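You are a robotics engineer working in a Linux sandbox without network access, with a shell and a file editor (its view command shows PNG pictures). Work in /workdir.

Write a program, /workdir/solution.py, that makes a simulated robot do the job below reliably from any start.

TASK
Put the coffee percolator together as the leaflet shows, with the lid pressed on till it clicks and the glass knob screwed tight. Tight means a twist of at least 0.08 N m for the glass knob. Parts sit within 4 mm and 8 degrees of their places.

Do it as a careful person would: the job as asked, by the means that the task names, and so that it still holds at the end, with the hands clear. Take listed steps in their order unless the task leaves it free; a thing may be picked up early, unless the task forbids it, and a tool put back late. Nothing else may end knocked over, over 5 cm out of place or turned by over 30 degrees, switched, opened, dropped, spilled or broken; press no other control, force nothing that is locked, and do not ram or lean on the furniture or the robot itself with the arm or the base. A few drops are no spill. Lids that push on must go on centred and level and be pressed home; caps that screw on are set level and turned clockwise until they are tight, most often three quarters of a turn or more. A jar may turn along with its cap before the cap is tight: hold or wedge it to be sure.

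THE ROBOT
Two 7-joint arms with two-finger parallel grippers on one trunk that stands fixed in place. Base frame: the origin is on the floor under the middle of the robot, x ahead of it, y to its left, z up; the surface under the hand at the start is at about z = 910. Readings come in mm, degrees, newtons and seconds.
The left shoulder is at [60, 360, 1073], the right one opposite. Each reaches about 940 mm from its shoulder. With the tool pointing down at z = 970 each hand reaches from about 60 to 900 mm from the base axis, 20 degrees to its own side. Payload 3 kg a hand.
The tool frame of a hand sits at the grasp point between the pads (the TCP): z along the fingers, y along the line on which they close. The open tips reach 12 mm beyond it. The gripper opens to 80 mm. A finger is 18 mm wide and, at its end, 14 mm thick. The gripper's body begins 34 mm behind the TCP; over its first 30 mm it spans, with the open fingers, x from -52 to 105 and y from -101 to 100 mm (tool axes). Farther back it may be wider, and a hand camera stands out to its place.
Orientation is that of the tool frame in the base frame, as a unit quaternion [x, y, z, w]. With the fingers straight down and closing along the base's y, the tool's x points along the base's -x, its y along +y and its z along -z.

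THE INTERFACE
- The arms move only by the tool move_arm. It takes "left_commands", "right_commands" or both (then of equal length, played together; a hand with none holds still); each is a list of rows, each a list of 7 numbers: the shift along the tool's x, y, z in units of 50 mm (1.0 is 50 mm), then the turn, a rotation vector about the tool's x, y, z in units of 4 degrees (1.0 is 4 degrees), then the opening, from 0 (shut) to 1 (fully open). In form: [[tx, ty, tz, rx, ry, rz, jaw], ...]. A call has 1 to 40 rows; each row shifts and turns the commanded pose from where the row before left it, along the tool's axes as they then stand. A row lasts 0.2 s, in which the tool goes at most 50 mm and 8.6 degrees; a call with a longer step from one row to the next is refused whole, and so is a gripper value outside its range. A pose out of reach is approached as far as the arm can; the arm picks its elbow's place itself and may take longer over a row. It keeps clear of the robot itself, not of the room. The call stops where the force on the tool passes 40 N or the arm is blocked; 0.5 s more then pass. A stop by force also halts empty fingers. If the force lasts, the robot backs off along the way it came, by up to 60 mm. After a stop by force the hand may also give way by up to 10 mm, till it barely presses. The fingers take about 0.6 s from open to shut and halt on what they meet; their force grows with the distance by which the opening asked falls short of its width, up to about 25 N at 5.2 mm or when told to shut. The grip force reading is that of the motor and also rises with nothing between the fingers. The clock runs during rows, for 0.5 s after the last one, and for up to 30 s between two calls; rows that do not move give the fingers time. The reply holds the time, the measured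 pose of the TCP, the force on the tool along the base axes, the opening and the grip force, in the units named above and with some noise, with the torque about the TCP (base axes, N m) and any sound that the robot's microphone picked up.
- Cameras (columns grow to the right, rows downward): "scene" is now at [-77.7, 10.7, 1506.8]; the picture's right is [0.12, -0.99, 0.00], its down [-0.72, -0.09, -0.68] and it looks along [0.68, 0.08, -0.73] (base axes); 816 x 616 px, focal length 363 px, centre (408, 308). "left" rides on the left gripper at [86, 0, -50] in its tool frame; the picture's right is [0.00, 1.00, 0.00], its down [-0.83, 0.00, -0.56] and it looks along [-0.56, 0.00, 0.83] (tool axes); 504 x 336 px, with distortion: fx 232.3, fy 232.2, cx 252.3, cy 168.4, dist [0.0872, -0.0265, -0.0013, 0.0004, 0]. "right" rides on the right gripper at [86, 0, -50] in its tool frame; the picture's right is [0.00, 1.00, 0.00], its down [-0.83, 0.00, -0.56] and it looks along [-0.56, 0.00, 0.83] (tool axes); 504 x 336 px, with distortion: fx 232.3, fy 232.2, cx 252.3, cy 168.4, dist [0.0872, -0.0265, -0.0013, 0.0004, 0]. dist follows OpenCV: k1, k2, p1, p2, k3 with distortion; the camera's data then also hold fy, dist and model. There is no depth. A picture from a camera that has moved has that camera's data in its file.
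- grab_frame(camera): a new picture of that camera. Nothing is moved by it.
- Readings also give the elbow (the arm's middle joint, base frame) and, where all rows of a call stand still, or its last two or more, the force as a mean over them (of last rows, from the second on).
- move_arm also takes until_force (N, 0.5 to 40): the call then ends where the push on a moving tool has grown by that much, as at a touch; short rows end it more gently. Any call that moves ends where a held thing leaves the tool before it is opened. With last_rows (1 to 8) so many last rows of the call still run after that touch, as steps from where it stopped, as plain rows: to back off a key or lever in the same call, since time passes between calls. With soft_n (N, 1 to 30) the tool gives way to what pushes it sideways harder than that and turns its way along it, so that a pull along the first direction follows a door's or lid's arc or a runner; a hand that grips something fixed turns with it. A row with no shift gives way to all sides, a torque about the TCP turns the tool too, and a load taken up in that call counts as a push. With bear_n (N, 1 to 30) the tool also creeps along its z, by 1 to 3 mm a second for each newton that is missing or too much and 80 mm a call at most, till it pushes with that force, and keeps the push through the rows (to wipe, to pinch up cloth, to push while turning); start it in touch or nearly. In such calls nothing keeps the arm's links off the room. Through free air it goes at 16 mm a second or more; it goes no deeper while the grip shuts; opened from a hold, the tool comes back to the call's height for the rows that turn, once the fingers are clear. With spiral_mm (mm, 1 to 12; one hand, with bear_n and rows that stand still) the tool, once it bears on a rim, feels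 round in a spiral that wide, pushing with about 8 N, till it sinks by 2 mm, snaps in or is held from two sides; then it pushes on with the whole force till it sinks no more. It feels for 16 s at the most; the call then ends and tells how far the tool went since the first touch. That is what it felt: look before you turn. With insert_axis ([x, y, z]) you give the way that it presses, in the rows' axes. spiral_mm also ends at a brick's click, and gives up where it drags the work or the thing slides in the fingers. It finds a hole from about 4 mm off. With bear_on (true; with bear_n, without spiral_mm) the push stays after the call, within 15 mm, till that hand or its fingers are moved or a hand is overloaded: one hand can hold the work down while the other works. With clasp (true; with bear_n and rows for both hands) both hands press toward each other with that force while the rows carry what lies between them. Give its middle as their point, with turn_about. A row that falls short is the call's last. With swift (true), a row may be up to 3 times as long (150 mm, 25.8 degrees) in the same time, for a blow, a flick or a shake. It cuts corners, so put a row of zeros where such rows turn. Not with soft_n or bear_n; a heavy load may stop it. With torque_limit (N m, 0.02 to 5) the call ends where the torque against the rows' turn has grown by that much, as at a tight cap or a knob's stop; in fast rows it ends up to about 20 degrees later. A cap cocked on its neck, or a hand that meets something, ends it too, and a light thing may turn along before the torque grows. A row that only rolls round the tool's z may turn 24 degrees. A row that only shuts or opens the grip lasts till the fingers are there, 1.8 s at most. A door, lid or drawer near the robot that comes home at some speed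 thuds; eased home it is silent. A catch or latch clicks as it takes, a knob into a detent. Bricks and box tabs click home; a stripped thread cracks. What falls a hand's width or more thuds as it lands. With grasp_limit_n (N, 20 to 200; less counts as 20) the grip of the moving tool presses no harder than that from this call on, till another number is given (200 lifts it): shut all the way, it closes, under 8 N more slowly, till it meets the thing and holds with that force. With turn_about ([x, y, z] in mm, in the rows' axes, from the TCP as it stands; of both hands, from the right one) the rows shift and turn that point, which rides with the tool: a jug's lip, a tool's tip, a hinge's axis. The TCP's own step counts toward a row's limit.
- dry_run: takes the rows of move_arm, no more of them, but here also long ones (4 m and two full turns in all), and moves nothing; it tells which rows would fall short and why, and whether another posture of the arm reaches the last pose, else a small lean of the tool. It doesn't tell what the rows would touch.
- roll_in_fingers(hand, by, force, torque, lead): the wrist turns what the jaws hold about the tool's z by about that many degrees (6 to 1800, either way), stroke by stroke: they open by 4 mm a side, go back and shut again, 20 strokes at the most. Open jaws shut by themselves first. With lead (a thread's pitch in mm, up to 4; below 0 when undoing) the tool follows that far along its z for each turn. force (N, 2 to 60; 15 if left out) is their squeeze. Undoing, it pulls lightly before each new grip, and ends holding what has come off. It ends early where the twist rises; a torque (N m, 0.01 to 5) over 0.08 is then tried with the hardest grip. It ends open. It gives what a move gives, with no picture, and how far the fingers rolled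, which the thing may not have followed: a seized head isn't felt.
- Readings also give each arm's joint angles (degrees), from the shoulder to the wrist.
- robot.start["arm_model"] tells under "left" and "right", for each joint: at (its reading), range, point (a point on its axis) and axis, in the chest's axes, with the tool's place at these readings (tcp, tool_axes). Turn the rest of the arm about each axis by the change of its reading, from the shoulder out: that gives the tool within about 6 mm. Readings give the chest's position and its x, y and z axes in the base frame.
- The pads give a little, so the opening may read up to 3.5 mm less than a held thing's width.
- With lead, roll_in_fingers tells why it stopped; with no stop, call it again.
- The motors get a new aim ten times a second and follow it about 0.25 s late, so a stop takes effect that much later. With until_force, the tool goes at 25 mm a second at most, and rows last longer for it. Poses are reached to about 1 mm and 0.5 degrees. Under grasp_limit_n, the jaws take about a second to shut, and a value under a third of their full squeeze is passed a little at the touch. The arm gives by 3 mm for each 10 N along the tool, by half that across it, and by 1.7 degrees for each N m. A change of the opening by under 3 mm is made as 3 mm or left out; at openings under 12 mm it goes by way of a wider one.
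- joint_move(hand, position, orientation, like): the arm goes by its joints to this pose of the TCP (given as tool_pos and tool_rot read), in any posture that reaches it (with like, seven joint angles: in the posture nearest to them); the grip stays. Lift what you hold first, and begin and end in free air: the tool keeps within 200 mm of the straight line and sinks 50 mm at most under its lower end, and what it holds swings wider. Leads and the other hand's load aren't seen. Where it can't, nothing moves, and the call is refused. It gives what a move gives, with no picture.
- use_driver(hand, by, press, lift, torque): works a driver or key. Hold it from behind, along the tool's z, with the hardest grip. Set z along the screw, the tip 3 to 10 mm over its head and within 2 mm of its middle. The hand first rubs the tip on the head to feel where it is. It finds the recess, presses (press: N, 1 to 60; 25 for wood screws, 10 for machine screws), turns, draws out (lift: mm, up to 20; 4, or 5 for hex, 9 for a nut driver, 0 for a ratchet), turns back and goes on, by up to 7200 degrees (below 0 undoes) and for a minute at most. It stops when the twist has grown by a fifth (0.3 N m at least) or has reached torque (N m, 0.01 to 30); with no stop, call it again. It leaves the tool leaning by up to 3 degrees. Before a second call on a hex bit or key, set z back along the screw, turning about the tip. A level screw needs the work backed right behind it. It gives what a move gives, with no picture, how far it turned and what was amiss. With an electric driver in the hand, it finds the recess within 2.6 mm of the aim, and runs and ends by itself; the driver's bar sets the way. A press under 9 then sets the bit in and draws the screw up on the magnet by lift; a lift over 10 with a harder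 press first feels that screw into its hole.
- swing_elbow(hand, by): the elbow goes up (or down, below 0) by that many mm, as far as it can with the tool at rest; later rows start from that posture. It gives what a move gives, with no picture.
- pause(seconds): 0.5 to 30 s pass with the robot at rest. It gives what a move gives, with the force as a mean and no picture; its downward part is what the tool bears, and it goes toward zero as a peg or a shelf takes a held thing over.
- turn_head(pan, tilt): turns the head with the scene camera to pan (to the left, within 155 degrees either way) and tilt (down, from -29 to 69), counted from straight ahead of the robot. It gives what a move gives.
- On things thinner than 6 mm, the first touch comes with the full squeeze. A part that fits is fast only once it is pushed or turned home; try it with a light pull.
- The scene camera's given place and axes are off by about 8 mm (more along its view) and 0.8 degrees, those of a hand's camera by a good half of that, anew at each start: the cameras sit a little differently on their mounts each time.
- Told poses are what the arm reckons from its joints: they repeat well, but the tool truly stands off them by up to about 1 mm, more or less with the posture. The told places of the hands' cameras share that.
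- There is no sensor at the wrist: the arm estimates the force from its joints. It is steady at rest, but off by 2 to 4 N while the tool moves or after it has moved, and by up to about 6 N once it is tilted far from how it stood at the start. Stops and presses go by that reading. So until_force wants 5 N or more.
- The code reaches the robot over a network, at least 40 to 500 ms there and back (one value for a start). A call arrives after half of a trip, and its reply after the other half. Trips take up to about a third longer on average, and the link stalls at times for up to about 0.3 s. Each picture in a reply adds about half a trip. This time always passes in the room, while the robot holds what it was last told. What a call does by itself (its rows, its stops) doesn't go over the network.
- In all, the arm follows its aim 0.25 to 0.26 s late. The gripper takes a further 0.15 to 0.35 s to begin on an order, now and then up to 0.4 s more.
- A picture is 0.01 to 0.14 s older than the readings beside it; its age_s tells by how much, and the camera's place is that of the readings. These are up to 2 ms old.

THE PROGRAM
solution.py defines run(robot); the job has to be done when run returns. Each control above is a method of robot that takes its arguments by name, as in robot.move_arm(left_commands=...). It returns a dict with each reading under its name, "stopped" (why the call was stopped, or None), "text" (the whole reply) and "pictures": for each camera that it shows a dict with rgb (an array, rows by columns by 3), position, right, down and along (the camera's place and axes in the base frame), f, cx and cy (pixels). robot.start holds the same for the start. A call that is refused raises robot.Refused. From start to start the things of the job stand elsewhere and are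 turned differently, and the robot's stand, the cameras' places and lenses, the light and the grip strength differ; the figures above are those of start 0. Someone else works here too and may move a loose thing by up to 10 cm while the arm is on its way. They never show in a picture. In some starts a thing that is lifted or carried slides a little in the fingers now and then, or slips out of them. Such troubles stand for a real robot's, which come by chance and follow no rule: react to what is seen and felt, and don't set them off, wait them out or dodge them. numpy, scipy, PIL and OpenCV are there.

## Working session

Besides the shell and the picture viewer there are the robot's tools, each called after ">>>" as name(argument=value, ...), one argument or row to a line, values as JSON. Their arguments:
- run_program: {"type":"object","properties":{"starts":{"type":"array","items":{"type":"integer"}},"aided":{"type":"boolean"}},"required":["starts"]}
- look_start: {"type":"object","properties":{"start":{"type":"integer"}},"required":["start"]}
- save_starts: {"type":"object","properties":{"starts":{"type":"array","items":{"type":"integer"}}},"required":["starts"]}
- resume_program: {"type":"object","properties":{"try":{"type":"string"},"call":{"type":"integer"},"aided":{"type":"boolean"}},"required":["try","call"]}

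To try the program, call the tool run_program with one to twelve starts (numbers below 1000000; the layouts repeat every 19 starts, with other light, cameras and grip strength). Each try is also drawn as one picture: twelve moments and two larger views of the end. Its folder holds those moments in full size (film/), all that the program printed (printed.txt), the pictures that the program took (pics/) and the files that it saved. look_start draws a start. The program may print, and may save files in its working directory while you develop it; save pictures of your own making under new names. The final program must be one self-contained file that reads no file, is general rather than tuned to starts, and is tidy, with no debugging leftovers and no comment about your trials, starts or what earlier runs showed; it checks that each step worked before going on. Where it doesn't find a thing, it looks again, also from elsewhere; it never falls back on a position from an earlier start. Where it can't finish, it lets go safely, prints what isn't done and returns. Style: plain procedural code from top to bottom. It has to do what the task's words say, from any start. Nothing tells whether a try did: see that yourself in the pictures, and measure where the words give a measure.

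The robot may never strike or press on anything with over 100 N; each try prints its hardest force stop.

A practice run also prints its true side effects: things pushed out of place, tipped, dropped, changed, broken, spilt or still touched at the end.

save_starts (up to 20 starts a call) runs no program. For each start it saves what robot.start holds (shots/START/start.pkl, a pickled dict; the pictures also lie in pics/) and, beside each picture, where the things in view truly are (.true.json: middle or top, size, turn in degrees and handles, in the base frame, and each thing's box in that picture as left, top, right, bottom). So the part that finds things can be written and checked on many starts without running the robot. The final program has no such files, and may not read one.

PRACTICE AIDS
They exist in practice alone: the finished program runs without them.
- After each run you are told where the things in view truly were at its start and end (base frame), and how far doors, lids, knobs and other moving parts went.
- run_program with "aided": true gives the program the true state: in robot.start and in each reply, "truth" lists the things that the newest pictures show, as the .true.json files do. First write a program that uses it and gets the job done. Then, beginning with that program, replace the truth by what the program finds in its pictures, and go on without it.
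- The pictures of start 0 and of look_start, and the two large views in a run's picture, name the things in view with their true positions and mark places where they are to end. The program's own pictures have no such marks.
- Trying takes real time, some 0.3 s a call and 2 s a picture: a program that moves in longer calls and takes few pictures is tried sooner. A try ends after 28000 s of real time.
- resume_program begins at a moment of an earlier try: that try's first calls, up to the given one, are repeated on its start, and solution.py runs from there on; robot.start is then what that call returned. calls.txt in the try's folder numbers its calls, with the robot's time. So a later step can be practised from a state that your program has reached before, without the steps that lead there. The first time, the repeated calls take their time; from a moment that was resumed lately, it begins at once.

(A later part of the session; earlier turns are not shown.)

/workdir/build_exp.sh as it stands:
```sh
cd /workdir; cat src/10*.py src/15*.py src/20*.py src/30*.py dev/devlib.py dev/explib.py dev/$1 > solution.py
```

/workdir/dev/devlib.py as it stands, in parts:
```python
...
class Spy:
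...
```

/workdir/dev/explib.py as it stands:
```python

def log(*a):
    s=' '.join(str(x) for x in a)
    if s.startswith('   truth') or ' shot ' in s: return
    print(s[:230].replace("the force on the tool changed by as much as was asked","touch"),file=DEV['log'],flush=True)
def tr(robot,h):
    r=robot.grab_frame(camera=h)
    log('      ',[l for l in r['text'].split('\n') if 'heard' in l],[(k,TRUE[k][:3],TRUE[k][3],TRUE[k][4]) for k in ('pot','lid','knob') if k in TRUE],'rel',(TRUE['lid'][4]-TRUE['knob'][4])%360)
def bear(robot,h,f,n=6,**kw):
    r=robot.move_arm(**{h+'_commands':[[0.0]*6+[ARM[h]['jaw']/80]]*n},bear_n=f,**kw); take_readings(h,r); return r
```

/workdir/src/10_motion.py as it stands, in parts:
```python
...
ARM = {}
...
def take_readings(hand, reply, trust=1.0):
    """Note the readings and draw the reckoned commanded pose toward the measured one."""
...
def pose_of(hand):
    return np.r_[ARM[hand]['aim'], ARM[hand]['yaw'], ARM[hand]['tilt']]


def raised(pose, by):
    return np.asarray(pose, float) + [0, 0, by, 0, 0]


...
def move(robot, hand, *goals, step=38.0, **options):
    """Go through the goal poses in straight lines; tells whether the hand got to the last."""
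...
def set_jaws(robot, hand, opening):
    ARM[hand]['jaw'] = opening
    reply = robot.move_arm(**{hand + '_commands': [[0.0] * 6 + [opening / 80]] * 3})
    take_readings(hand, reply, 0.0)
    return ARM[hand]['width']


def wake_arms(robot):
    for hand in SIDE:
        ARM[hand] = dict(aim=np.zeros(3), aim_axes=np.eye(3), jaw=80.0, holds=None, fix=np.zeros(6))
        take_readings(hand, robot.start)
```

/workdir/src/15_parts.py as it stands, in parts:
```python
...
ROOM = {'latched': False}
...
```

```bash
cd /workdir && cut -c1-200 runs/015_start20/log.txt
```

```text
1 move l [645.2, 44.2, 1084.3] y-199 t-0.2 r0.2 F [-0.1, -1.5, 0.7] Tz -0.08 w 32.9 t 395.9  
       [] [('pot', [648.0, 41.0, 977.0], 0, -101.0), ('lid', [648.0, 43.0, 1055.0], 0, -132.0), ('knob', [648.0, 43.0, 1078.0], 0, -179.0)] rel 47.0
3 move l [645.3, 44.2, 1085.2] y-199 t-0.2 r0.3 F [-0.4, -1.4, -0.4] Tz -0.1 w 32.9 t 397.3  
       [] [('pot', [648.0, 41.0, 977.0], 0, -101.0), ('lid', [648.0, 43.0, 1056.0], 0, -132.0), ('knob', [648.0, 43.0, 1079.0], 0, -179.0)] rel 47.0
5 move l [645.7, 43.8, 1084.1] y-199 t-0.2 r-0.0 F [0.2, -1.6, 3.4] Tz -0.04 w 32.9 t 399.1 {'until_force': 8} 
       [] [('pot', [648.0, 41.0, 977.0], 0, -101.0), ('lid', [648.0, 43.0, 1055.0], 0, -132.0), ('knob', [648.0, 43.0, 1078.0], 0, -179.0)] rel 47.0
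7 move l [645.2, 44.3, 1084.3] y-199 t-0.1 r-0.1 F [0.1, -1.1, 0.6] Tz -0.02 w 32.9 t 400.7  
       [] [('pot', [647.0, 41.0, 977.0], 0, -100.0), ('lid', [648.0, 44.0, 1055.0], 0, -132.0), ('knob', [648.0, 44.0, 1078.0], 0, -179.0)] rel 47.0
9 move l [645.3, 44.2, 1084.1] y-199 t-0.2 r-0.0 F [-0.6, -0.8, 3.9] Tz -0.01 w 32.9 t 402.4 {'until_force': 8} 
       [] [('pot', [647.0, 41.0, 977.0], 0, -100.0), ('lid', [648.0, 44.0, 1055.0], 0, -132.0), ('knob', [648.0, 44.0, 1078.0], 0, -179.0)] rel 47.0
11 move l [645.3, 44.5, 1086.7] y-199 t-0.1 r-0.1 F [-0.1, 0.0, -0.7] Tz -0.09 w 32.9 t 404.2  
       [] [('pot', [647.0, 41.0, 977.0], 0, -100.0), ('lid', [648.0, 44.0, 1058.0], 0, -132.0), ('knob', [648.0, 44.0, 1081.0], 0, -179.0)] rel 47.0
13 move l [645.0, 44.4, 1084.0] y-199 t-0.2 r-0.0 F [-0.7, -0.4, 2.7] Tz 0.02 w 32.9 t 406.2 {'until_force': 8} 
       [] [('pot', [647.0, 41.0, 977.0], 0, -100.0), ('lid', [648.0, 44.0, 1055.0], 0, -132.0), ('knob', [648.0, 44.0, 1078.0], 0, -179.0)] rel 47.0
15 move l [645.1, 44.2, 1090.2] y-199 t-0.3 r0.4 F [0.2, -1.0, -0.3] Tz -0.09 w 32.9 t 408.4  
       [] [('pot', [647.0, 41.0, 977.0], 0, -100.0), ('lid', [648.0, 43.0, 1061.0], 0, -132.0), ('knob', [648.0, 44.0, 1084.0], 0, -179.0)] rel 47.0
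17 move l [645.3, 44.4, 1084.1] y-199 t-0.4 r0.3 F [0.1, -0.6, 7.1] Tz 0.02 w 32.8 t 411.0 {'until_force': 8} 
       [] [('pot', [647.0, 41.0, 977.0], 0, -100.0), ('lid', [648.0, 43.0, 1055.0], 0, -132.0), ('knob', [648.0, 43.0, 1078.0], 0, -179.0)] rel 47.0
19 move l [645.1, 44.1, 1091.5] y-199 t-0.2 r-0.2 F [0.0, -1.1, -0.1] Tz -0.07 w 32.9 t 413.5  
       [] [('pot', [647.0, 41.0, 977.0], 0, -100.0), ('lid', [648.0, 44.0, 1062.0], 0, -132.0), ('knob', [648.0, 43.0, 1085.0], 0, -179.0)] rel 47.0
21 move l [645.5, 44.0, 1084.1] y-199 t-0.0 r0.1 F [-0.6, -1.0, 4.2] Tz -0.07 w 32.8 t 416.1 {'until_force': 8} 
       [] [('pot', [648.0, 41.0, 977.0], 0, -100.0), ('lid', [648.0, 43.0, 1055.0], 0, -132.0), ('knob', [648.0, 43.0, 1078.0], 0, -179.0)] rel 47.0
latched False
23 move l [645.6, 43.8, 1084.2] y-199 t-0.0 r0.0 F [-0.5, -1.0, 3.0] Tz -0.08 w 32.8 t 417.5  
24 paus r [610.0, -21.0, 994.8] y59 t50.0 r0.1 F [0.0, 0.1, -0.7] Tz 0.14 w 0.0 t 418.7 {'seconds': 0.5} 
       [] [('pot', [648.0, 41.0, 977.0], 0, -100.0), ('lid', [648.0, 43.0, 1055.0], 0, -132.0), ('knob', [648.0, 43.0, 1078.0], 0, -179.0)] rel 47.0
26 move l [645.3, 43.8, 1084.4] y-199 t0.2 r0.0 F [-0.1, -1.4, 1.1] Tz -0.06 w 32.8 t 420.1  
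27 paus r [610.1, -21.0, 994.8] y59 t50.0 r0.1 F [0.0, 0.0, -0.6] Tz 0.15 w 0.0 t 421.2 {'seconds': 0.5} 
       [] [('pot', [648.0, 41.0, 977.0], 0, -100.0), ('lid', [648.0, 43.0, 1055.0], 0, -132.0), ('knob', [648.0, 43.0, 1078.0], 0, -179.0)] rel 47.0
29 move l [645.4, 43.8, 1085.5] y-199 t0.3 r0.1 F [0.1, -2.1, 0.1] Tz -0.08 w 32.8 t 422.6  
30 paus r [610.1, -21.0, 994.8] y59 t50.0 r0.1 F [0.0, 0.2, -0.5] Tz 0.13 w 0.0 t 423.8 {'seconds': 0.5} 
       [] [('pot', [648.0, 41.0, 977.0], 0, -100.0), ('lid', [648.0, 43.0, 1056.0], 0, -132.0), ('knob', [648.0, 43.0, 1080.0], 0, -179.0)] rel 47.0
32 move l [645.3, 44.1, 1087.8] y-199 t-0.2 r-0.2 F [0.0, -0.7, 0.4] Tz 0.01 w 32.8 t 425.2  
33 paus r [610.1, -21.0, 994.8] y59 t50.0 r0.1 F [-0.7, 0.2, -0.1] Tz 0.09 w 0.0 t 426.4 {'seconds': 0.5} 
       [] [('pot', [648.0, 41.0, 977.0], 0, -100.0), ('lid', [648.0, 43.0, 1058.0], 0, -132.0), ('knob', [648.0, 43.0, 1082.0], 0, -179.0)] rel 47.0
35 move l [645.4, 44.1, 1088.8] y-199 t-0.2 r-0.2 F [0.3, -1.0, 0.2] Tz -0.03 w 32.8 t 427.8  
36 paus r [610.1, -21.0, 994.8] y59 t50.0 r0.1 F [-0.5, 0.3, -0.4] Tz 0.09 w 0.0 t 428.9 {'seconds': 0.5} 
       [] [('pot', [648.0, 41.0, 977.0], 0, -100.0), ('lid', [648.0, 43.0, 1060.0], 0, -132.0), ('knob', [648.0, 43.0, 1083.0], 0, -179.0)] rel 47.0
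38 move l [645.2, 43.8, 1091.5] y-199 t-0.2 r-0.2 F [0.2, -0.5, 0.1] Tz -0.06 w 32.8 t 430.5  
39 paus r [610.1, -21.0, 994.8] y59 t50.0 r0.1 F [-0.7, 0.2, -0.6] Tz 0.1 w 0.0 t 431.7 {'seconds': 0.5} 
       [] [('pot', [648.0, 41.0, 977.0], 0, -100.0), ('lid', [648.0, 43.0, 1062.0], 0, -132.0), ('knob', [648.0, 43.0, 1085.0], 0, -179.0)] rel 47.0
```

```bash
cd /workdir && cat > dev/x1.py <<'E'
def run(robot):
    robot=Spy(robot); wake_arms(robot); h='left'; ARM[h]['jaw']=0; ARM['right']['jaw']=0
    set_jaws(robot,h,0); tr(robot,h); p=pose_of(h)
    def relax():
        take_readings(h,robot.move_arm(left_commands=[[0,0,-0.04,0,0,0,0]]*1+[[0]*7]*2))
    for up in (4,8,14,30):
        move(robot,h,raised(p,up),step=4); move(robot,h,raised(p,up+0.01),step=4); move(robot,h,raised(p,up+0.02),step=4); tr(robot,h)
        move(robot,h,raised(p,-4),step=2,until_force=6)
        for f in (8,14,22):
            if not ROOM['latched']: bear(robot,h,f)
        tr(robot,h)
        if ROOM['latched']: break
        move(robot,h,raised(p,14),step=4)
    log('latched',ROOM['latched'])
    if not ROOM['latched']:
        move(robot,h,raised(p,-4),step=2,until_force=6); set_jaws(robot,h,54); move(robot,h,raised(p,40)); tr(robot,h)
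        set_jaws(robot,h,10); move(robot,h,raised(p,10),step=2,until_force=6); bear(robot,h,25); tr(robot,h)
E
sh build_exp.sh x1.py
```

```text
(no output)
```

>>> resume_program(
  try="014_start20",
  call=181,
  aided=true,
)

```text
start 20: the program ran to its end; ended at 467 s after 50 calls; force stops 0; side effects: perc knob is still touched; picture: runs/016_start20/film.png
truly, at the start (base frame, mm): percolator pot middle [650.0, 43.0, 977.0], turned -17.0 degrees; pump stem middle [721.0, 225.0, 976.0], turned -26.0 degrees; basket spring middle [612.0, 194.0, 918.0], turned 174.0 degrees; coffee basket middle [589.0, 293.0, 933.0], turned 40.0 degrees; spreader plate middle [693.0, -185.0, 918.0], turned -123.0 degrees; percolator lid middle [620.0, -354.0, 925.0], turned -175.0 degrees; glass knob middle [573.0, -150.0, 925.0], turned 159.0 degrees; probe thermometer middle [790.0, -175.0, 920.0], turned -90.0 degrees; orange half middle [815.0, -350.0, 928.0], turned -90.0 degrees; thermometer button middle [790.0, -86.0, 933.0], slid to -0.0 (shut 0.0, open 4.0); sunday lid of the morning pill organizer middle [795.0, 278.0, 936.0], turned to -0.0 degrees (shut 0.0, open 110.0); monday lid of the morning pill organizer middle [795.0, 242.0, 936.0], turned to -0.0 degrees (shut 0.0, open 110.0); tuesday lid of the morning pill organizer middle [795.0, 206.0, 936.0], turned to -0.0 degrees (shut 0.0, open 110.0); wednesday lid of the morning pill organizer middle [795.0, 170.0, 936.0], turned to -0.0 degrees (shut 0.0, open 110.0); thursday lid of the morning pill organizer middle [795.0, 134.0, 936.0], turned to -0.0 degrees (shut 0.0, open 110.0); morning pill organizer middle [800.0, 170.0, 922.0], turned -90.0 degrees
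truly, at the end (base frame, mm): percolator pot middle [648.0, 41.0, 977.0], turned -100.0 degrees; spreader plate middle [646.0, 43.0, 1033.0], turned -53.0 degrees; percolator lid middle [648.0, 43.0, 1053.0], turned -132.0 degrees; glass knob middle [648.0, 43.0, 1077.0], turned -179.0 degrees; saturday lid of the morning pill organizer middle [795.0, 62.0, 936.0], turned to -0.0 degrees (shut 0.0, open 110.0); friday lid of the morning pill organizer middle [795.0, 98.0, 936.0], turned to -0.0 degrees (shut 0.0, open 110.0); thursday lid of the morning pill organizer middle [795.0, 134.0, 936.0], turned to -0.0 degrees (shut 0.0, open 110.0); wednesday lid of the morning pill organizer middle [795.0, 170.0, 936.0], turned to -0.0 degrees (shut 0.0, open 110.0); morning pill organizer middle [800.0, 170.0, 922.0], turned -90.0 degrees; tuesday lid of the morning pill organizer middle [795.0, 206.0, 936.0], turned to -0.0 degrees (shut 0.0, open 110.0); monday lid of the morning pill organizer middle [795.0, 242.0, 936.0], turned to -0.0 degrees (shut 0.0, open 110.0); sunday lid of the morning pill organizer middle [795.0, 278.0, 936.0], turned to -0.0 degrees (shut 0.0, open 110.0); milk pitcher middle [966.0, -2.0, 980.0], turned -140.0 degrees; mug middle [961.0, 194.0, 958.0], turned -120.0 degrees; orange half middle [815.0, -350.0, 928.0], turned -90.0 degrees
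truly, parts that move: thermometer button slides from 0 (shut) to 4 (open) mm: -0 at the start, -0 to -0 on the way, -0 at the end; sunday lid of the morning pill organizer turns from 0 (shut) to 110 (open) degrees: -0 at the start, -0 to -0 on the way, -0 at the end; monday lid of the morning pill organizer turns from 0 (shut) to 110 (open) degrees: -0 at the start, -0 to -0 on the way, -0 at the end; tuesday lid of the morning pill organizer turns from 0 (shut) to 110 (open) degrees: -0 at the start, -0 to -0 on the way, -0 at the end; wednesday lid of the morning pill organizer turns from 0 (shut) to 110 (open) degrees: -0 at the start, -0 to -0 on the way, -0 at the end; thursday lid of the morning pill organizer turns from 0 (shut) to 110 (open) degrees: -0 at the start, -0 to -0 on the way, -0 at the end; saturday lid of the morning pill organizer turns from 0 (shut) to 110 (open) degrees: -0 at the start, -0 to -0 on the way, -0 at the end; friday lid of the morning pill organizer turns from 0 (shut) to 110 (open) degrees: -0 at the start, -0 to -0 on the way, -0 at the end
```

```bash
cd /workdir && cut -c1-200 runs/016_start20/log.txt
```

```text
1 move l [645.3, 44.2, 1084.1] y-199 t-0.2 r0.2 F [-0.1, -1.5, 0.7] Tz -0.08 w 32.9 t 395.9  
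       [] [('pot', [648.0, 41.0, 977.0], 0, -101.0), ('lid', [648.0, 43.0, 1055.0], 0, -132.0), ('knob', [648.0, 43.0, 1078.0], 0, -179.0)] rel 47.0
3 move l [645.2, 44.3, 1088.3] y-199 t-0.2 r0.3 F [0.7, -1.6, -0.4] Tz -0.11 w 32.9 t 397.5  
4 move l [645.3, 44.3, 1088.0] y-199 t-0.1 r-0.2 F [-0.6, -1.3, -0.9] Tz -0.08 w 32.9 t 398.6  
5 move l [645.2, 44.2, 1088.0] y-199 t-0.1 r-0.2 F [-0.6, -1.3, -1.0] Tz -0.09 w 32.9 t 399.7  
       [] [('pot', [648.0, 41.0, 977.0], 0, -101.0), ('lid', [648.0, 44.0, 1059.0], 0, -132.0), ('knob', [648.0, 43.0, 1082.0], 0, -179.0)] rel 47.0
7 move l [645.3, 43.9, 1084.2] y-199 t-0.2 r-0.0 F [0.4, -1.9, 0.0] Tz -0.02 w 32.9 t 401.7 {'until_force': 6} ["stopped in row 5 (left hand): touch; the commanded pose now lies on t
8 move l [645.6, 43.5, 1083.9] y-199 t-0.3 r-0.1 F [0.3, -1.6, 7.9] Tz -0.03 w 32.8 t 403.6 {'bear_n': 8} 
9 move l [645.6, 43.3, 1083.6] y-199 t-0.6 r0.0 F [-1.0, -1.5, 14.0] Tz -0.03 w 32.8 t 405.5 {'bear_n': 14} 
10 move l [645.8, 43.3, 1082.5] y-199 t-0.8 r-0.0 F [-3.3, 0.4, 22.2] Tz 0.01 w 32.9 t 407.4 {'bear_n': 22} 
       [] [('pot', [648.0, 41.0, 977.0], 0, -101.0), ('lid', [648.0, 43.0, 1053.0], 0, -132.0), ('knob', [648.0, 43.0, 1077.0], 0, -179.0)] rel 47.0
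12 move l [645.3, 44.7, 1086.2] y-199 t0.5 r-0.2 F [0.4, -1.0, -0.7] Tz -0.11 w 32.9 t 409.4  
13 move l [645.4, 44.3, 1092.7] y-199 t-0.2 r0.2 F [-0.5, -0.9, 0.1] Tz -0.2 w 32.9 t 410.6  
14 move l [645.5, 44.3, 1092.7] y-199 t-0.2 r0.2 F [-0.5, -0.9, 0.1] Tz -0.18 w 32.9 t 411.7  
15 move l [645.5, 44.3, 1092.7] y-199 t-0.2 r0.2 F [-0.6, -0.9, 0.1] Tz -0.19 w 32.9 t 412.8  
       [] [('pot', [647.0, 42.0, 977.0], 0, -100.0), ('lid', [648.0, 44.0, 1064.0], 0, -132.0), ('knob', [648.0, 44.0, 1087.0], 0, -179.0)] rel 47.0
17 move l [645.5, 44.5, 1084.3] y-199 t-0.2 r0.1 F [0.0, -1.6, 0.5] Tz 0.04 w 32.9 t 415.5 {'until_force': 6} ["stopped in row 8 (left hand): touch; the commanded pose now lies on th
18 move l [645.5, 44.4, 1084.2] y-199 t-0.2 r0.1 F [-1.3, -0.9, 7.2] Tz 0.08 w 32.9 t 417.4 {'bear_n': 8} 
19 move l [645.5, 44.4, 1084.0] y-199 t-0.4 r0.1 F [-2.0, -0.2, 12.7] Tz 0.07 w 32.9 t 419.2 {'bear_n': 14} 
20 move l [645.5, 44.0, 1082.5] y-199 t-0.7 r0.0 F [-4.5, 1.5, 22.0] Tz 0.11 w 32.9 t 421.1 {'bear_n': 22} 
       [] [('pot', [647.0, 41.0, 977.0], 0, -100.0), ('lid', [648.0, 43.0, 1053.0], 0, -132.0), ('knob', [648.0, 43.0, 1077.0], 0, -179.0)] rel 47.0
22 move l [645.9, 44.2, 1085.0] y-199 t0.3 r0.4 F [0.1, -0.8, 0.0] Tz -0.04 w 32.9 t 423.1  
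23 move l [645.1, 44.5, 1099.2] y-199 t0.0 r-0.2 F [0.9, -0.2, -0.7] Tz -0.13 w 32.9 t 424.8  
24 move l [645.1, 44.6, 1099.0] y-199 t0.0 r-0.2 F [1.0, -0.3, -0.7] Tz -0.14 w 32.9 t 425.9  
25 move l [645.1, 44.6, 1099.0] y-199 t0.0 r-0.2 F [0.9, -0.2, -0.7] Tz -0.13 w 32.9 t 427.0  
       [] [('pot', [647.0, 41.0, 977.0], 0, -100.0), ('lid', [647.0, 44.0, 1070.0], 1, -132.0), ('knob', [648.0, 44.0, 1093.0], 1, -179.0)] rel 47.0
27 move l [645.2, 44.4, 1084.2] y-199 t-0.8 r0.1 F [0.1, 0.2, 2.6] Tz -0.06 w 32.9 t 430.1 {'until_force': 6} ["stopped in row 11 (left hand): touch; the commanded pose now lies on t
28 move l [645.3, 44.3, 1084.1] y-199 t-0.9 r-0.0 F [-0.2, 0.4, 6.8] Tz -0.07 w 32.9 t 432.0 {'bear_n': 8} 
29 move l [645.3, 44.2, 1083.9] y-199 t-1.0 r-0.1 F [-1.2, 1.2, 13.4] Tz -0.06 w 32.9 t 433.9 {'bear_n': 14} 
30 move l [645.3, 43.9, 1082.1] y-199 t-1.3 r0.0 F [-3.2, 1.9, 22.0] Tz -0.01 w 32.9 t 435.8 {'bear_n': 22} 
       [] [('pot', [648.0, 41.0, 977.0], 0, -100.0), ('lid', [648.0, 43.0, 1053.0], 0, -132.0), ('knob', [648.0, 43.0, 1077.0], 0, -179.0)] rel 47.0
32 move l [645.8, 44.7, 1086.6] y-199 t0.3 r0.2 F [0.2, -1.2, -0.7] Tz -0.14 w 32.9 t 437.9  
33 move l [645.2, 43.7, 1113.9] y-199 t-0.2 r-0.0 F [0.4, -0.3, -0.6] Tz -0.24 w 32.9 t 440.2  
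34 move l [645.2, 43.8, 1113.7] y-199 t-0.2 r-0.0 F [0.3, -0.4, -0.6] Tz -0.23 w 32.9 t 441.3  
35 move l [645.3, 44.9, 1114.5] y-199 t-0.2 r-0.0 F [0.1, -1.2, -0.9] Tz -0.25 w 32.9 t 442.4  
       [] [('pot', [648.0, 42.0, 977.0], 0, -100.0), ('lid', [648.0, 44.0, 1086.0], 1, -132.0), ('knob', [648.0, 44.0, 1109.0], 1, -179.0)] rel 47.0
37 move l [645.7, 44.1, 1084.0] y-199 t-0.6 r0.0 F [-1.2, -0.1, 0.4] Tz 0.12 w 32.9 t 447.1 {'until_force': 6} ["stopped in row 19 (left hand): touch; the commanded pose now lies on 
38 move l [645.8, 44.1, 1083.8] y-199 t-0.7 r0.0 F [-1.8, 1.1, 7.2] Tz 0.11 w 32.9 t 449.0 {'bear_n': 8} 
39 move l [645.8, 44.0, 1083.7] y-199 t-0.8 r-0.0 F [-2.8, 1.8, 12.4] Tz 0.12 w 32.9 t 450.9 {'bear_n': 14} 
40 move l [645.6, 44.2, 1082.1] y-199 t-0.9 r-0.0 F [-3.6, 2.3, 20.8] Tz 0.15 w 32.9 t 452.8 {'bear_n': 22} 
       [] [('pot', [648.0, 41.0, 977.0], 0, -100.0), ('lid', [648.0, 43.0, 1053.0], 0, -132.0), ('knob', [648.0, 43.0, 1077.0], 0, -179.0)] rel 47.0
42 move l [645.8, 44.2, 1084.9] y-199 t0.2 r0.2 F [-0.4, -0.5, -0.4] Tz -0.02 w 32.9 t 455.0  
latched False
43 move l [645.5, 44.1, 1083.6] y-199 t-0.1 r-0.0 F [0.5, -0.6, 1.4] Tz 0.04 w 32.9 t 456.7 {'until_force': 6} ["stopped in row 4 (left hand): touch; the commanded pose now lies on t
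44 move l [645.5, 44.0, 1083.6] y-199 t-0.1 r-0.0 F [0.4, -0.8, 0.4] Tz 0.04 w 53.9 t 458.4  
45 move l [645.1, 44.2, 1124.2] y-199 t-0.1 r0.1 F [1.0, -0.7, -0.3] Tz 0.01 w 53.9 t 459.6  
       [] [('pot', [648.0, 41.0, 977.0], 0, -100.0), ('lid', [648.0, 43.0, 1055.0], 0, -132.0), ('knob', [648.0, 43.0, 1078.0], 0, -179.0)] rel 47.0
47 move l [645.2, 44.2, 1124.0] y-199 t-0.1 r-0.0 F [1.0, -0.8, -0.3] Tz 0.01 w 9.6 t 461.6  
48 move l [645.4, 43.4, 1106.0] y-199 t-0.1 r-0.0 F [-0.6, -0.4, 2.1] Tz 0.07 w 9.6 t 464.9 {'until_force': 6} ["stopped in row 13 (left hand): touch; the commanded pose now lies on 
49 move l [645.2, 43.4, 1104.2] y-199 t-1.0 r-0.1 F [-2.4, -0.6, 24.2] Tz 0.05 w 9.6 t 466.8 {'bear_n': 25} 
       [] [('pot', [648.0, 41.0, 977.0], 0, -100.0), ('lid', [648.0, 43.0, 1053.0], 0, -132.0), ('knob', [648.0, 43.0, 1077.0], 0, -179.0)] rel 47.0
```

```bash
cd /workdir && cat > dev/x1.py <<'E'
def run(robot):
    robot=Spy(robot); wake_arms(robot); h='left'; ARM[h]['jaw']=0; ARM['right']['jaw']=0
    set_jaws(robot,h,0); tr(robot,h); p=pose_of(h)
    for up in (0,12,45):
        if up:
            move(robot,h,raised(p,14),step=4);move(robot,h,p,step=4); set_jaws(robot,h,0)
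            move(robot,h,raised(p,up),step=4); move(robot,h,raised(p,-4),step=2,until_force=6)
        set_jaws(robot,h,42)
        move(robot,h,raised(p,-25),step=2,until_force=6)
        for f in (12,28):
            if not ROOM['latched']: bear(robot,h,f)
        tr(robot,h)
        if ROOM['latched']: break
    log('latched',ROOM['latched'])
    move(robot,h,raised(p,30),step=4)
E
sh build_exp.sh x1.py
```

```text
(no output)
```

>>> resume_program(
  try="014_start20",
  call=181,
  aided=true,
)

```text
start 20: the program ran to its end; ended at 404 s after 6 calls; force stops 0; side effects: none; picture: runs/017_start20/film.png
truly, at the start (base frame, mm): percolator pot middle [650.0, 43.0, 977.0], turned -17.0 degrees; pump stem middle [721.0, 225.0, 976.0], turned -26.0 degrees; basket spring middle [612.0, 194.0, 918.0], turned 174.0 degrees; coffee basket middle [589.0, 293.0, 933.0], turned 40.0 degrees; spreader plate middle [693.0, -185.0, 918.0], turned -123.0 degrees; percolator lid middle [620.0, -354.0, 925.0], turned -175.0 degrees; glass knob middle [573.0, -150.0, 925.0], turned 159.0 degrees; probe thermometer middle [790.0, -175.0, 920.0], turned -90.0 degrees; orange half middle [815.0, -350.0, 928.0], turned -90.0 degrees; thermometer button middle [790.0, -86.0, 933.0], slid to -0.0 (shut 0.0, open 4.0); sunday lid of the morning pill organizer middle [795.0, 278.0, 936.0], turned to -0.0 degrees (shut 0.0, open 110.0); monday lid of the morning pill organizer middle [795.0, 242.0, 936.0], turned to -0.0 degrees (shut 0.0, open 110.0); tuesday lid of the morning pill organizer middle [795.0, 206.0, 936.0], turned to -0.0 degrees (shut 0.0, open 110.0); wednesday lid of the morning pill organizer middle [795.0, 170.0, 936.0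], turned to -0.0 degrees (shut 0.0, open 110.0); thursday lid of the morning pill organizer middle [795.0, 134.0, 936.0], turned to -0.0 degrees (shut 0.0, open 110.0); morning pill organizer middle [800.0, 170.0, 922.0], turned -90.0 degrees
truly, at the end (base frame, mm): percolator pot middle [648.0, 41.0, 977.0], turned -101.0 degrees; percolator lid middle [648.0, 43.0, 1055.0], turned -132.0 degrees; glass knob middle [648.0, 43.0, 1078.0], turned -179.0 degrees; saturday lid of the morning pill organizer middle [795.0, 62.0, 936.0], turned to -0.0 degrees (shut 0.0, open 110.0); thursday lid of the morning pill organizer middle [795.0, 134.0, 936.0], turned to -0.0 degrees (shut 0.0, open 110.0); wednesday lid of the morning pill organizer middle [795.0, 170.0, 936.0], turned to -0.0 degrees (shut 0.0, open 110.0); morning pill organizer middle [800.0, 170.0, 922.0], turned -90.0 degrees; tuesday lid of the morning pill organizer middle [795.0, 206.0, 936.0], turned to -0.0 degrees (shut 0.0, open 110.0); monday lid of the morning pill organizer middle [795.0, 242.0, 936.0], turned to -0.0 degrees (shut 0.0, open 110.0); sunday lid of the morning pill organizer middle [795.0, 278.0, 936.0], turned to -0.0 degrees (shut 0.0, open 110.0); milk pitcher middle [966.0, -2.0, 980.0], turned -140.0 degrees; mug middle [961.0, 194.0, 958.0], turned -120.0 degrees; orange half middle [815.0, -350.0, 928.0], turned -90.0 degrees
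truly, parts that move: thermometer button slides from 0 (shut) to 4 (open) mm: -0 at the start, -0 to -0 on the way, -0 at the end; sunday lid of the morning pill organizer turns from 0 (shut) to 110 (open) degrees: -0 at the start, -0 to -0 on the way, -0 at the end; monday lid of the morning pill organizer turns from 0 (shut) to 110 (open) degrees: -0 at the start, -0 to -0 on the way, -0 at the end; tuesday lid of the morning pill organizer turns from 0 (shut) to 110 (open) degrees: -0 at the start, -0 to -0 on the way, -0 at the end; wednesday lid of the morning pill organizer turns from 0 (shut) to 110 (open) degrees: -0 at the start, -0 to -0 on the way, -0 at the end; thursday lid of the morning pill organizer turns from 0 (shut) to 110 (open) degrees: -0 at the start, -0 to -0 on the way, -0 at the end; saturday lid of the morning pill organizer turns from 0 (shut) to 110 (open) degrees: -0 at the start, -0 to -0 on the way, -0 at the end
```

```bash
cd /workdir && cut -c1-200 runs/017_start20/log.txt
```

```text
1 move l [645.3, 44.2, 1084.1] y-199 t-0.2 r0.2 F [0.1, -1.6, 0.7] Tz -0.07 w 32.9 t 395.9  
       [] [('pot', [648.0, 41.0, 977.0], 0, -101.0), ('lid', [648.0, 43.0, 1055.0], 0, -132.0), ('knob', [648.0, 43.0, 1078.0], 0, -179.0)] rel 47.0
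3 move l [645.3, 44.2, 1084.1] y-199 t-0.2 r0.2 F [-0.1, -1.4, 0.7] Tz -0.07 w 41.9 t 397.9  
4 move l [645.4, 44.3, 1069.7] y-199 t-0.2 r0.2 F [-0.5, -0.2, 0.9] Tz 0.06 w 41.9 t 400.8 {'until_force': 6} ['heard: snap', "stopped in row 11 (left hand): touch; the commanded pos
       [] [('pot', [648.0, 41.0, 977.0], 0, -101.0), ('lid', [648.0, 43.0, 1055.0], 0, -132.0), ('knob', [648.0, 43.0, 1078.0], 0, -179.0)] rel 47.0
latched True
6 move l [645.3, 44.4, 1114.3] y-199 t-0.1 r-0.2 F [0.4, -0.5, 0.6] Tz -0.17 w 41.9 t 404.4  
```

```bash
cd /workdir && cat > dev/x1.py <<'E'
def run(robot):
    robot=Spy(robot); wake_arms(robot); h='left'; ARM[h]['jaw']=0; ARM['right']['jaw']=0
    p=pose_of(h); p[3]=-119; p[:2]=647,43.3
    def relatch():
        set_jaws(robot,h,44); move(robot,h,p)
        if not ROOM['latched']:
            move(robot,h,raised(p,-25),step=2,until_force=6); move(robot,h,p,step=5)
    for kw in (dict(torque=0.14,lead=3),dict(torque=0.14,lead=3),dict(torque=0.14),dict(torque=0.14),dict(torque=0.1,lead=3),dict(torque=0.1),dict(torque=0.08,lead=3),dict(torque=0.08)):
        relatch()
        r=robot.roll_in_fingers(hand=h,by=120,**kw); take_readings(h,r); print(kw,r['text'].split('\n')[-3:]); tr(robot,h)
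    for rep in range(2):
        relatch(); set_jaws(robot,h,0)
        for k in range(5):
            r=robot.move_arm(left_commands=[[0,0,0,0,0,0.25,0]]*4+[[0]*7]*3); take_readings(h,r); tr(robot,h)
    relatch();move(robot,h,raised(p,30),step=4)
E
sh build_exp.sh x1.py
```

```text
(no output)
```

>>> resume_program(
  try="014_start20",
  call=181,
  aided=true,
)

```text
start 20: the program ran to its end; ended at 573 s after 71 calls; force stops 0; side effects: none; picture: runs/018_start20/film.png
truly, at the start (base frame, mm): percolator pot middle [650.0, 43.0, 977.0], turned -17.0 degrees; pump stem middle [721.0, 225.0, 976.0], turned -26.0 degrees; basket spring middle [612.0, 194.0, 918.0], turned 174.0 degrees; coffee basket middle [589.0, 293.0, 933.0], turned 40.0 degrees; spreader plate middle [693.0, -185.0, 918.0], turned -123.0 degrees; percolator lid middle [620.0, -354.0, 925.0], turned -175.0 degrees; glass knob middle [573.0, -150.0, 925.0], turned 159.0 degrees; probe thermometer middle [790.0, -175.0, 920.0], turned -90.0 degrees; orange half middle [815.0, -350.0, 928.0], turned -90.0 degrees; thermometer button middle [790.0, -86.0, 933.0], slid to -0.0 (shut 0.0, open 4.0); sunday lid of the morning pill organizer middle [795.0, 278.0, 936.0], turned to -0.0 degrees (shut 0.0, open 110.0); monday lid of the morning pill organizer middle [795.0, 242.0, 936.0], turned to -0.0 degrees (shut 0.0, open 110.0); tuesday lid of the morning pill organizer middle [795.0, 206.0, 936.0], turned to -0.0 degrees (shut 0.0, open 110.0); wednesday lid of the morning pill organizer middle [795.0, 170.0, 936.0], turned to -0.0 degrees (shut 0.0, open 110.0); thursday lid of the morning pill organizer middle [795.0, 134.0, 936.0], turned to -0.0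 degrees (shut 0.0, open 110.0); morning pill organizer middle [800.0, 170.0, 922.0], turned -90.0 degrees
truly, at the end (base frame, mm): percolator pot middle [646.0, 42.0, 977.0], turned -99.0 degrees; percolator lid middle [646.0, 44.0, 1055.0], turned 170.0 degrees; glass knob middle [646.0, 44.0, 1078.0], turned 123.0 degrees; thermometer button middle [790.0, -86.0, 933.0], slid to -0.0 (shut 0.0, open 4.0); saturday lid of the morning pill organizer middle [795.0, 62.0, 936.0], turned to -0.0 degrees (shut 0.0, open 110.0); probe thermometer middle [790.0, -175.0, 920.0], turned -90.0 degrees; thursday lid of the morning pill organizer middle [795.0, 134.0, 936.0], turned to -0.0 degrees (shut 0.0, open 110.0); wednesday lid of the morning pill organizer middle [795.0, 170.0, 936.0], turned to -0.0 degrees (shut 0.0, open 110.0); morning pill organizer middle [800.0, 170.0, 922.0], turned -90.0 degrees; tuesday lid of the morning pill organizer middle [795.0, 206.0, 936.0], turned to -0.0 degrees (shut 0.0, open 110.0); monday lid of the morning pill organizer middle [795.0, 242.0, 936.0], turned to -0.0 degrees (shut 0.0, open 110.0); sunday lid of the morning pill organizer middle [795.0, 278.0, 936.0], turned to -0.0 degrees (shut 0.0, open 110.0); milk pitcher middle [966.0, -2.0, 980.0], turned -140.0 degrees; mug middle [961.0, 194.0, 958.0], turned -120.0 degrees; orange half middle [815.0, -350.0, 928.0], turned -90.0 degrees
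truly, parts that move: thermometer button slides from 0 (shut) to 4 (open) mm: -0 at the start, -0 to -0 on the way, -0 at the end; sunday lid of the morning pill organizer turns from 0 (shut) to 110 (open) degrees: -0 at the start, -0 to -0 on the way, -0 at the end; monday lid of the morning pill organizer turns from 0 (shut) to 110 (open) degrees: -0 at the start, -0 to -0 on the way, -0 at the end; tuesday lid of the morning pill organizer turns from 0 (shut) to 110 (open) degrees: -0 at the start, -0 to -0 on the way, -0 at the end; wednesday lid of the morning pill organizer turns from 0 (shut) to 110 (open) degrees: -0 at the start, -0 to -0 on the way, -0 at the end; thursday lid of the morning pill organizer turns from 0 (shut) to 110 (open) degrees: -0 at the start, -0 to -0 on the way, -0 at the end; saturday lid of the morning pill organizer turns from 0 (shut) to 110 (open) degrees: -0 at the start, -0 to -0 on the way, -0 at the end
{'torque': 0.14, 'lead': 3} ['fingers rolled: 1.0', 'strokes: 2', 'stopped: the twist at the wrist rose to the torque asked for']
{'torque': 0.14, 'lead': 3} ['fingers rolled: 2.0', 'strokes: 2', 'stopped: the twist at the wrist rose to the torque asked for']
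{'torque': 0.14} ['fingers rolled: 2.0', 'strokes: 2', 'stopped: the twist at the wrist rose to the torque asked for']
{'torque': 0.14} ['fingers rolled: 2.0', 'strokes: 2', 'stopped: the twist at the wrist rose to the torque asked for']
{'torque': 0.1, 'lead': 3} ['fingers rolled: 17.0', 'strokes: 1', 'stopped: it has come off its thread and is still held']
{'torque': 0.1} ['fingers rolled: 0.0', 'strokes: 2', 'stopped: it has come off its thread and is still held']
{'torque': 0.08, 'lead': 3} ['fingers rolled: 0.0', 'strokes: 2', 'stopped: it has come off its thread and is still held']
{'torque': 0.08} ['fingers rolled: 1.0', 'strokes: 2', 'stopped: the twist at the wrist rose to the torque asked for']
```

```bash
cd /workdir && grep -v "w 4[34]\.[0-9] t [0-9.]*  $" runs/018_start20/log.txt | cut -c1-150
```

```text
3 move l [647.1, 42.8, 1069.6] y-119 t-0.3 r0.4 F [0.4, -1.3, 1.3] Tz 0.0 w 44.0 t 402.8 {'until_force': 6} ['heard: snap', "stopped in row 11 (left h
5 roll l [647.7, 44.5, 1083.6] y-123 t-0.4 r-0.3 F [0.1, -1.6, 0.2] Tz -0.12 w 50.9 t 417.1 {'hand': 'left', 'by': 120, 'torque': 0.14, 'lead': 3} ['f
       [] [('pot', [647.0, 42.0, 977.0], 0, -100.0), ('lid', [647.0, 44.0, 1055.0], 0, -132.0), ('knob', [647.0, 44.0, 1078.0], 0, -179.0)] rel 47.0
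9 roll l [646.4, 43.1, 1084.5] y-123 t-0.1 r-0.2 F [0.0, -1.6, 1.6] Tz -0.07 w 50.8 t 433.0 {'hand': 'left', 'by': 120, 'torque': 0.14, 'lead': 3} ['f
       [] [('pot', [647.0, 42.0, 977.0], 0, -99.0), ('lid', [647.0, 44.0, 1055.0], 0, -133.0), ('knob', [647.0, 44.0, 1078.0], 0, 180.0)] rel 47.0
13 roll l [646.9, 42.7, 1084.2] y-123 t-0.2 r-0.1 F [-0.2, -0.3, 1.1] Tz -0.09 w 50.8 t 448.9 {'hand': 'left', 'by': 120, 'torque': 0.14} ['fingers ro
       [] [('pot', [647.0, 41.0, 977.0], 0, -97.0), ('lid', [648.0, 44.0, 1055.0], 0, -133.0), ('knob', [648.0, 44.0, 1078.0], 0, 180.0)] rel 47.0
17 roll l [647.6, 42.7, 1084.3] y-128 t-0.3 r-0.3 F [0.3, -0.6, 0.7] Tz -0.01 w 50.8 t 465.0 {'hand': 'left', 'by': 120, 'torque': 0.14} ['fingers rol
       [] [('pot', [647.0, 40.0, 977.0], 0, -98.0), ('lid', [648.0, 43.0, 1055.0], 0, -136.0), ('knob', [648.0, 43.0, 1078.0], 0, 177.0)] rel 47.0
21 roll l [646.5, 43.1, 1084.4] y-136 t-0.1 r-0.2 F [-0.2, 0.3, 1.2] Tz 0.02 w 33.1 t 472.6 {'hand': 'left', 'by': 120, 'torque': 0.1, 'lead': 3} ['he
       [] [('pot', [646.0, 41.0, 977.0], 0, -100.0), ('lid', [647.0, 43.0, 1055.0], 0, -153.0), ('knob', [647.0, 43.0, 1078.0], 0, 160.0)] rel 47.0
25 move l [647.1, 43.8, 1069.4] y-119 t-0.2 r-0.0 F [0.6, -0.3, 1.5] Tz 0.0 w 43.9 t 479.1 {'until_force': 6} ['heard: snap', "stopped in row 11 (left
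27 roll l [646.2, 42.8, 1083.9] y-119 t-0.2 r0.1 F [0.2, -0.8, 1.3] Tz -0.14 w 32.9 t 491.3 {'hand': 'left', 'by': 120, 'torque': 0.1} ['heard: pop', 
       [] [('pot', [647.0, 41.0, 977.0], 0, -100.0), ('lid', [647.0, 43.0, 1055.0], 0, -153.0), ('knob', [647.0, 43.0, 1078.0], 0, 160.0)] rel 47.0
31 move l [647.0, 44.1, 1069.4] y-119 t-0.2 r0.1 F [-0.6, 0.4, 1.5] Tz 0.0 w 43.8 t 497.3 {'until_force': 6} ['heard: snap', "stopped in row 11 (left 
33 roll l [646.9, 42.4, 1083.5] y-119 t-0.1 r0.1 F [0.7, -1.0, 0.7] Tz -0.08 w 32.9 t 509.2 {'hand': 'left', 'by': 120, 'torque': 0.08, 'lead': 3} ['h
       [] [('pot', [648.0, 41.0, 977.0], 0, -101.0), ('lid', [648.0, 43.0, 1055.0], 0, -152.0), ('knob', [647.0, 43.0, 1078.0], 0, 161.0)] rel 47.0
37 move l [647.4, 43.4, 1069.6] y-119 t-0.1 r0.1 F [0.4, -0.3, 1.7] Tz -0.02 w 43.8 t 515.1 {'until_force': 6} ['heard: snap', "stopped in row 11 (lef
39 roll l [647.5, 43.4, 1083.6] y-120 t-0.1 r0.1 F [-0.5, -1.6, 1.2] Tz -0.09 w 50.9 t 529.2 {'hand': 'left', 'by': 120, 'torque': 0.08} ['fingers rol
       [] [('pot', [647.0, 41.0, 977.0], 0, -100.0), ('lid', [647.0, 43.0, 1055.0], 0, -152.0), ('knob', [647.0, 43.0, 1078.0], 0, 161.0)] rel 47.0
43 move l [647.4, 42.9, 1084.9] y-119 t-0.1 r-0.1 F [1.7, -1.5, 3.5] Tz -0.07 w 32.5 t 534.0  
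44 move l [647.5, 43.1, 1084.9] y-123 t-0.1 r-0.1 F [2.4, -0.4, 1.4] Tz 0.11 w 32.5 t 536.0  
       [] [('pot', [647.0, 41.0, 978.0], 0, -101.0), ('lid', [647.0, 44.0, 1055.0], 0, -156.0), ('knob', [647.0, 44.0, 1078.0], 0, 157.0)] rel 47.0
46 move l [647.6, 43.0, 1085.0] y-127 t-0.1 r0.1 F [3.3, -1.6, 1.2] Tz 0.18 w 32.5 t 538.4  
       [] [('pot', [647.0, 41.0, 978.0], 0, -101.0), ('lid', [647.0, 44.0, 1055.0], 0, -160.0), ('knob', [647.0, 44.0, 1078.0], 0, 153.0)] rel 47.0
48 move l [647.6, 43.1, 1085.0] y-131 t-0.1 r0.0 F [2.8, -1.1, 3.2] Tz 0.11 w 32.5 t 540.8  
       [] [('pot', [647.0, 41.0, 978.0], 0, -101.0), ('lid', [648.0, 44.0, 1055.0], 0, -164.0), ('knob', [647.0, 44.0, 1078.0], 0, 149.0)] rel 47.0
50 move l [647.6, 43.1, 1084.9] y-135 t-0.2 r0.1 F [3.1, -2.0, 2.5] Tz 0.05 w 32.5 t 543.2  
       [] [('pot', [648.0, 41.0, 978.0], 0, -101.0), ('lid', [648.0, 44.0, 1055.0], 0, -168.0), ('knob', [648.0, 44.0, 1078.0], 0, 145.0)] rel 47.0
52 move l [647.6, 43.0, 1084.9] y-139 t-0.2 r0.1 F [2.3, -1.3, 3.0] Tz 0.17 w 32.5 t 545.5  
       [] [('pot', [647.0, 41.0, 978.0], 0, -101.0), ('lid', [648.0, 44.0, 1055.0], 0, -172.0), ('knob', [648.0, 44.0, 1078.0], 0, 141.0)] rel 47.0
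56 move l [646.4, 43.2, 1083.5] y-119 t-0.0 r-0.3 F [1.2, -0.1, 0.7] Tz 0.01 w 32.7 t 551.3  
57 move l [646.8, 43.3, 1083.5] y-123 t0.0 r-0.2 F [2.3, -1.7, 1.6] Tz 0.11 w 32.7 t 553.4  
       [] [('pot', [647.0, 42.0, 978.0], 0, -101.0), ('lid', [647.0, 44.0, 1055.0], 0, -174.0), ('knob', [647.0, 44.0, 1078.0], 0, 139.0)] rel 47.0
59 move l [646.2, 43.7, 1083.7] y-127 t-0.1 r0.1 F [3.0, -1.9, 0.4] Tz 0.18 w 32.7 t 555.8  
       [] [('pot', [647.0, 42.0, 978.0], 0, -100.0), ('lid', [647.0, 44.0, 1055.0], 0, -178.0), ('knob', [647.0, 44.0, 1078.0], 0, 135.0)] rel 47.0
61 move l [646.5, 43.5, 1083.6] y-131 t-0.1 r0.0 F [2.9, -1.3, 1.3] Tz 0.15 w 32.7 t 558.2  
       [] [('pot', [647.0, 42.0, 978.0], 0, -100.0), ('lid', [647.0, 44.0, 1055.0], 0, 178.0), ('knob', [647.0, 44.0, 1078.0], 0, 131.0)] rel 47.0
63 move l [645.6, 43.5, 1083.7] y-135 t-0.1 r0.0 F [0.4, -0.8, 0.6] Tz -0.06 w 32.7 t 560.6  ['heard: pop']
       [] [('pot', [646.0, 42.0, 977.0], 0, -99.0), ('lid', [646.0, 44.0, 1055.0], 0, 173.0), ('knob', [646.0, 44.0, 1078.0], 0, 126.0)] rel 47.0
65 move l [646.2, 43.8, 1083.4] y-139 t-0.0 r-0.1 F [0.3, -2.1, 1.4] Tz -0.04 w 32.7 t 563.0  
       [] [('pot', [646.0, 42.0, 977.0], 0, -99.0), ('lid', [646.0, 44.0, 1055.0], 0, 170.0), ('knob', [646.0, 44.0, 1078.0], 0, 123.0)] rel 47.0
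69 move l [646.5, 42.8, 1069.6] y-119 t0.0 r-0.2 F [0.9, -0.4, 1.1] Tz -0.03 w 43.7 t 569.4 {'until_force': 6} ['heard: snap', "stopped in row 11 (lef
```

```bash
cd /workdir && grep -h "^inhand" runs/01[234]*/log.txt | awk '{print}' | sort | cut -c1-90 | awk 'NR%1==0' | column -c 200 | head -50; sed -n '/^grasp stem/,/^grasp spring/p' runs/014_start14/log.txt | head -32 | cut -c1-200
```

```text
grasp stem 51 left [ 677.          337.         1029.69296747  -47.13483474    0.        ] False
47 move r [339.4, -468.4, 1261.9] y-0 t-0.1 r-0.1 F [-1.3, 1.4, 0.1] Tz 0.11 w 23.8 t 105.5  
48 move l [340.0, 469.9, 1259.6] y-0 t0.0 r-0.1 F [-1.6, 0.0, 2.9] Tz 0.08 w 29.9 t 107.4  
49 move l [677.1, 337.6, 1178.7] y-47 t-0.0 r0.0 F [-1.0, -1.6, 1.9] Tz 0.1 w 29.9 t 111.1  
50 shot 050_l spot stem
51 move l [677.2, 337.4, 1084.0] y-47 t-0.0 r0.0 F [-1.1, 0.5, 1.6] Tz 0.04 w 29.9 t 113.3  
52 shot 052_l spot stem
53 move l [676.7, 337.2, 1059.0] y-47 t-0.0 r0.0 F [-1.6, -2.0, 2.2] Tz 0.22 w 29.9 t 114.8  
54 move l [677.2, 337.2, 1029.9] y-47 t-0.0 r0.0 F [0.0, 0.4, 2.6] Tz 0.33 w 29.9 t 116.9 {'until_force': 8} 
55 move l [677.2, 337.2, 1029.8] y-47 t-0.0 r0.0 F [0.0, 0.5, 2.6] Tz 0.33 w 7.8 t 118.8  
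56 move l [676.9, 337.2, 1054.8] y-47 t-0.0 r0.0 F [-1.2, -0.3, -0.5] Tz -0.01 w 7.8 t 120.3  
57 shot 057_l lifted stem
   truth 057_l stem [677.0, 337.0, 1001.0, 0, -132.0] [935.0, 1067.0]
58 move l [674.3, 326.0, 1099.4] y-42 t0.1 r0.1 F [0.5, 0.5, 1.3] Tz 0.01 w 0.0 t 121.9  ['stopped in row 3 (left hand): the held thing left the tool; the commanded pose is now the measured one']
59 move l [674.2, 326.5, 1099.4] y-42 t0.1 r0.0 F [-0.2, 1.5, 2.5] Tz 0.02 w 29.9 t 123.6  
60 move l [674.0, 326.4, 1169.8] y-42 t0.1 r0.0 F [-0.6, -1.1, 0.7] Tz 0.01 w 29.9 t 125.3  
room 178 58 None
grasp stem 51 left [ 677.          337.         1029.69296747  -47.13483474    0.        ] False
61 move l [674.1, 326.4, 1169.8] y-42 t0.1 r0.0 F [-0.6, -1.1, 0.7] Tz 0.01 w 29.9 t 127.1  
62 move l [676.4, 337.4, 1179.1] y-47 t0.2 r0.1 F [-0.5, -2.7, 1.2] Tz 0.13 w 29.9 t 128.6  
63 shot 063_l spot stem
   truth 063_l stem [678.0, 335.0, 976.0, 0, -130.0] [910.0, 1042.0]
64 move l [677.3, 334.8, 1084.1] y-47 t-0.0 r0.0 F [0.4, 0.0, 1.5] Tz 0.1 w 29.9 t 130.8  
65 shot 065_l spot stem
66 move l [677.4, 334.8, 1059.9] y-47 t-0.0 r0.0 F [0.0, -1.2, 0.9] Tz 0.19 w 29.9 t 132.3  
67 move l [678.3, 335.1, 1029.5] y-47 t-0.0 r0.0 F [-0.2, -0.4, 3.8] Tz 0.14 w 29.9 t 134.6 {'until_force': 8} 
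68 move l [678.2, 335.0, 1029.6] y-47 t-0.0 r0.0 F [-0.2, -0.4, 3.8] Tz 0.15 w 7.8 t 136.3  
69 move l [678.2, 335.0, 1055.0] y-47 t-0.0 r0.0 F [-1.4, -1.8, 0.5] Tz -0.03 w 7.8 t 137.8  
70 shot 070_l lifted stem
   truth 070_l stem [678.0, 335.0, 1001.0, 0, -130.0] [935.0, 1067.0]
71 move l [625.1, 110.0, 1055.2] y-114 t-0.2 r-0.0 F [-0.3, -1.7, 0.8] Tz 0.08 w 7.8 t 142.2  
72 move l [625.3, 110.2, 1029.3] y-114 t-0.2 r-0.0 F [0.1, -0.1, 3.2] Tz 0.22 w 7.8 t 145.2 {'until_force': 6} ["stopped in row 11 (left hand): the force on the tool changed by as much as was asked; tbash: column: command not found
```

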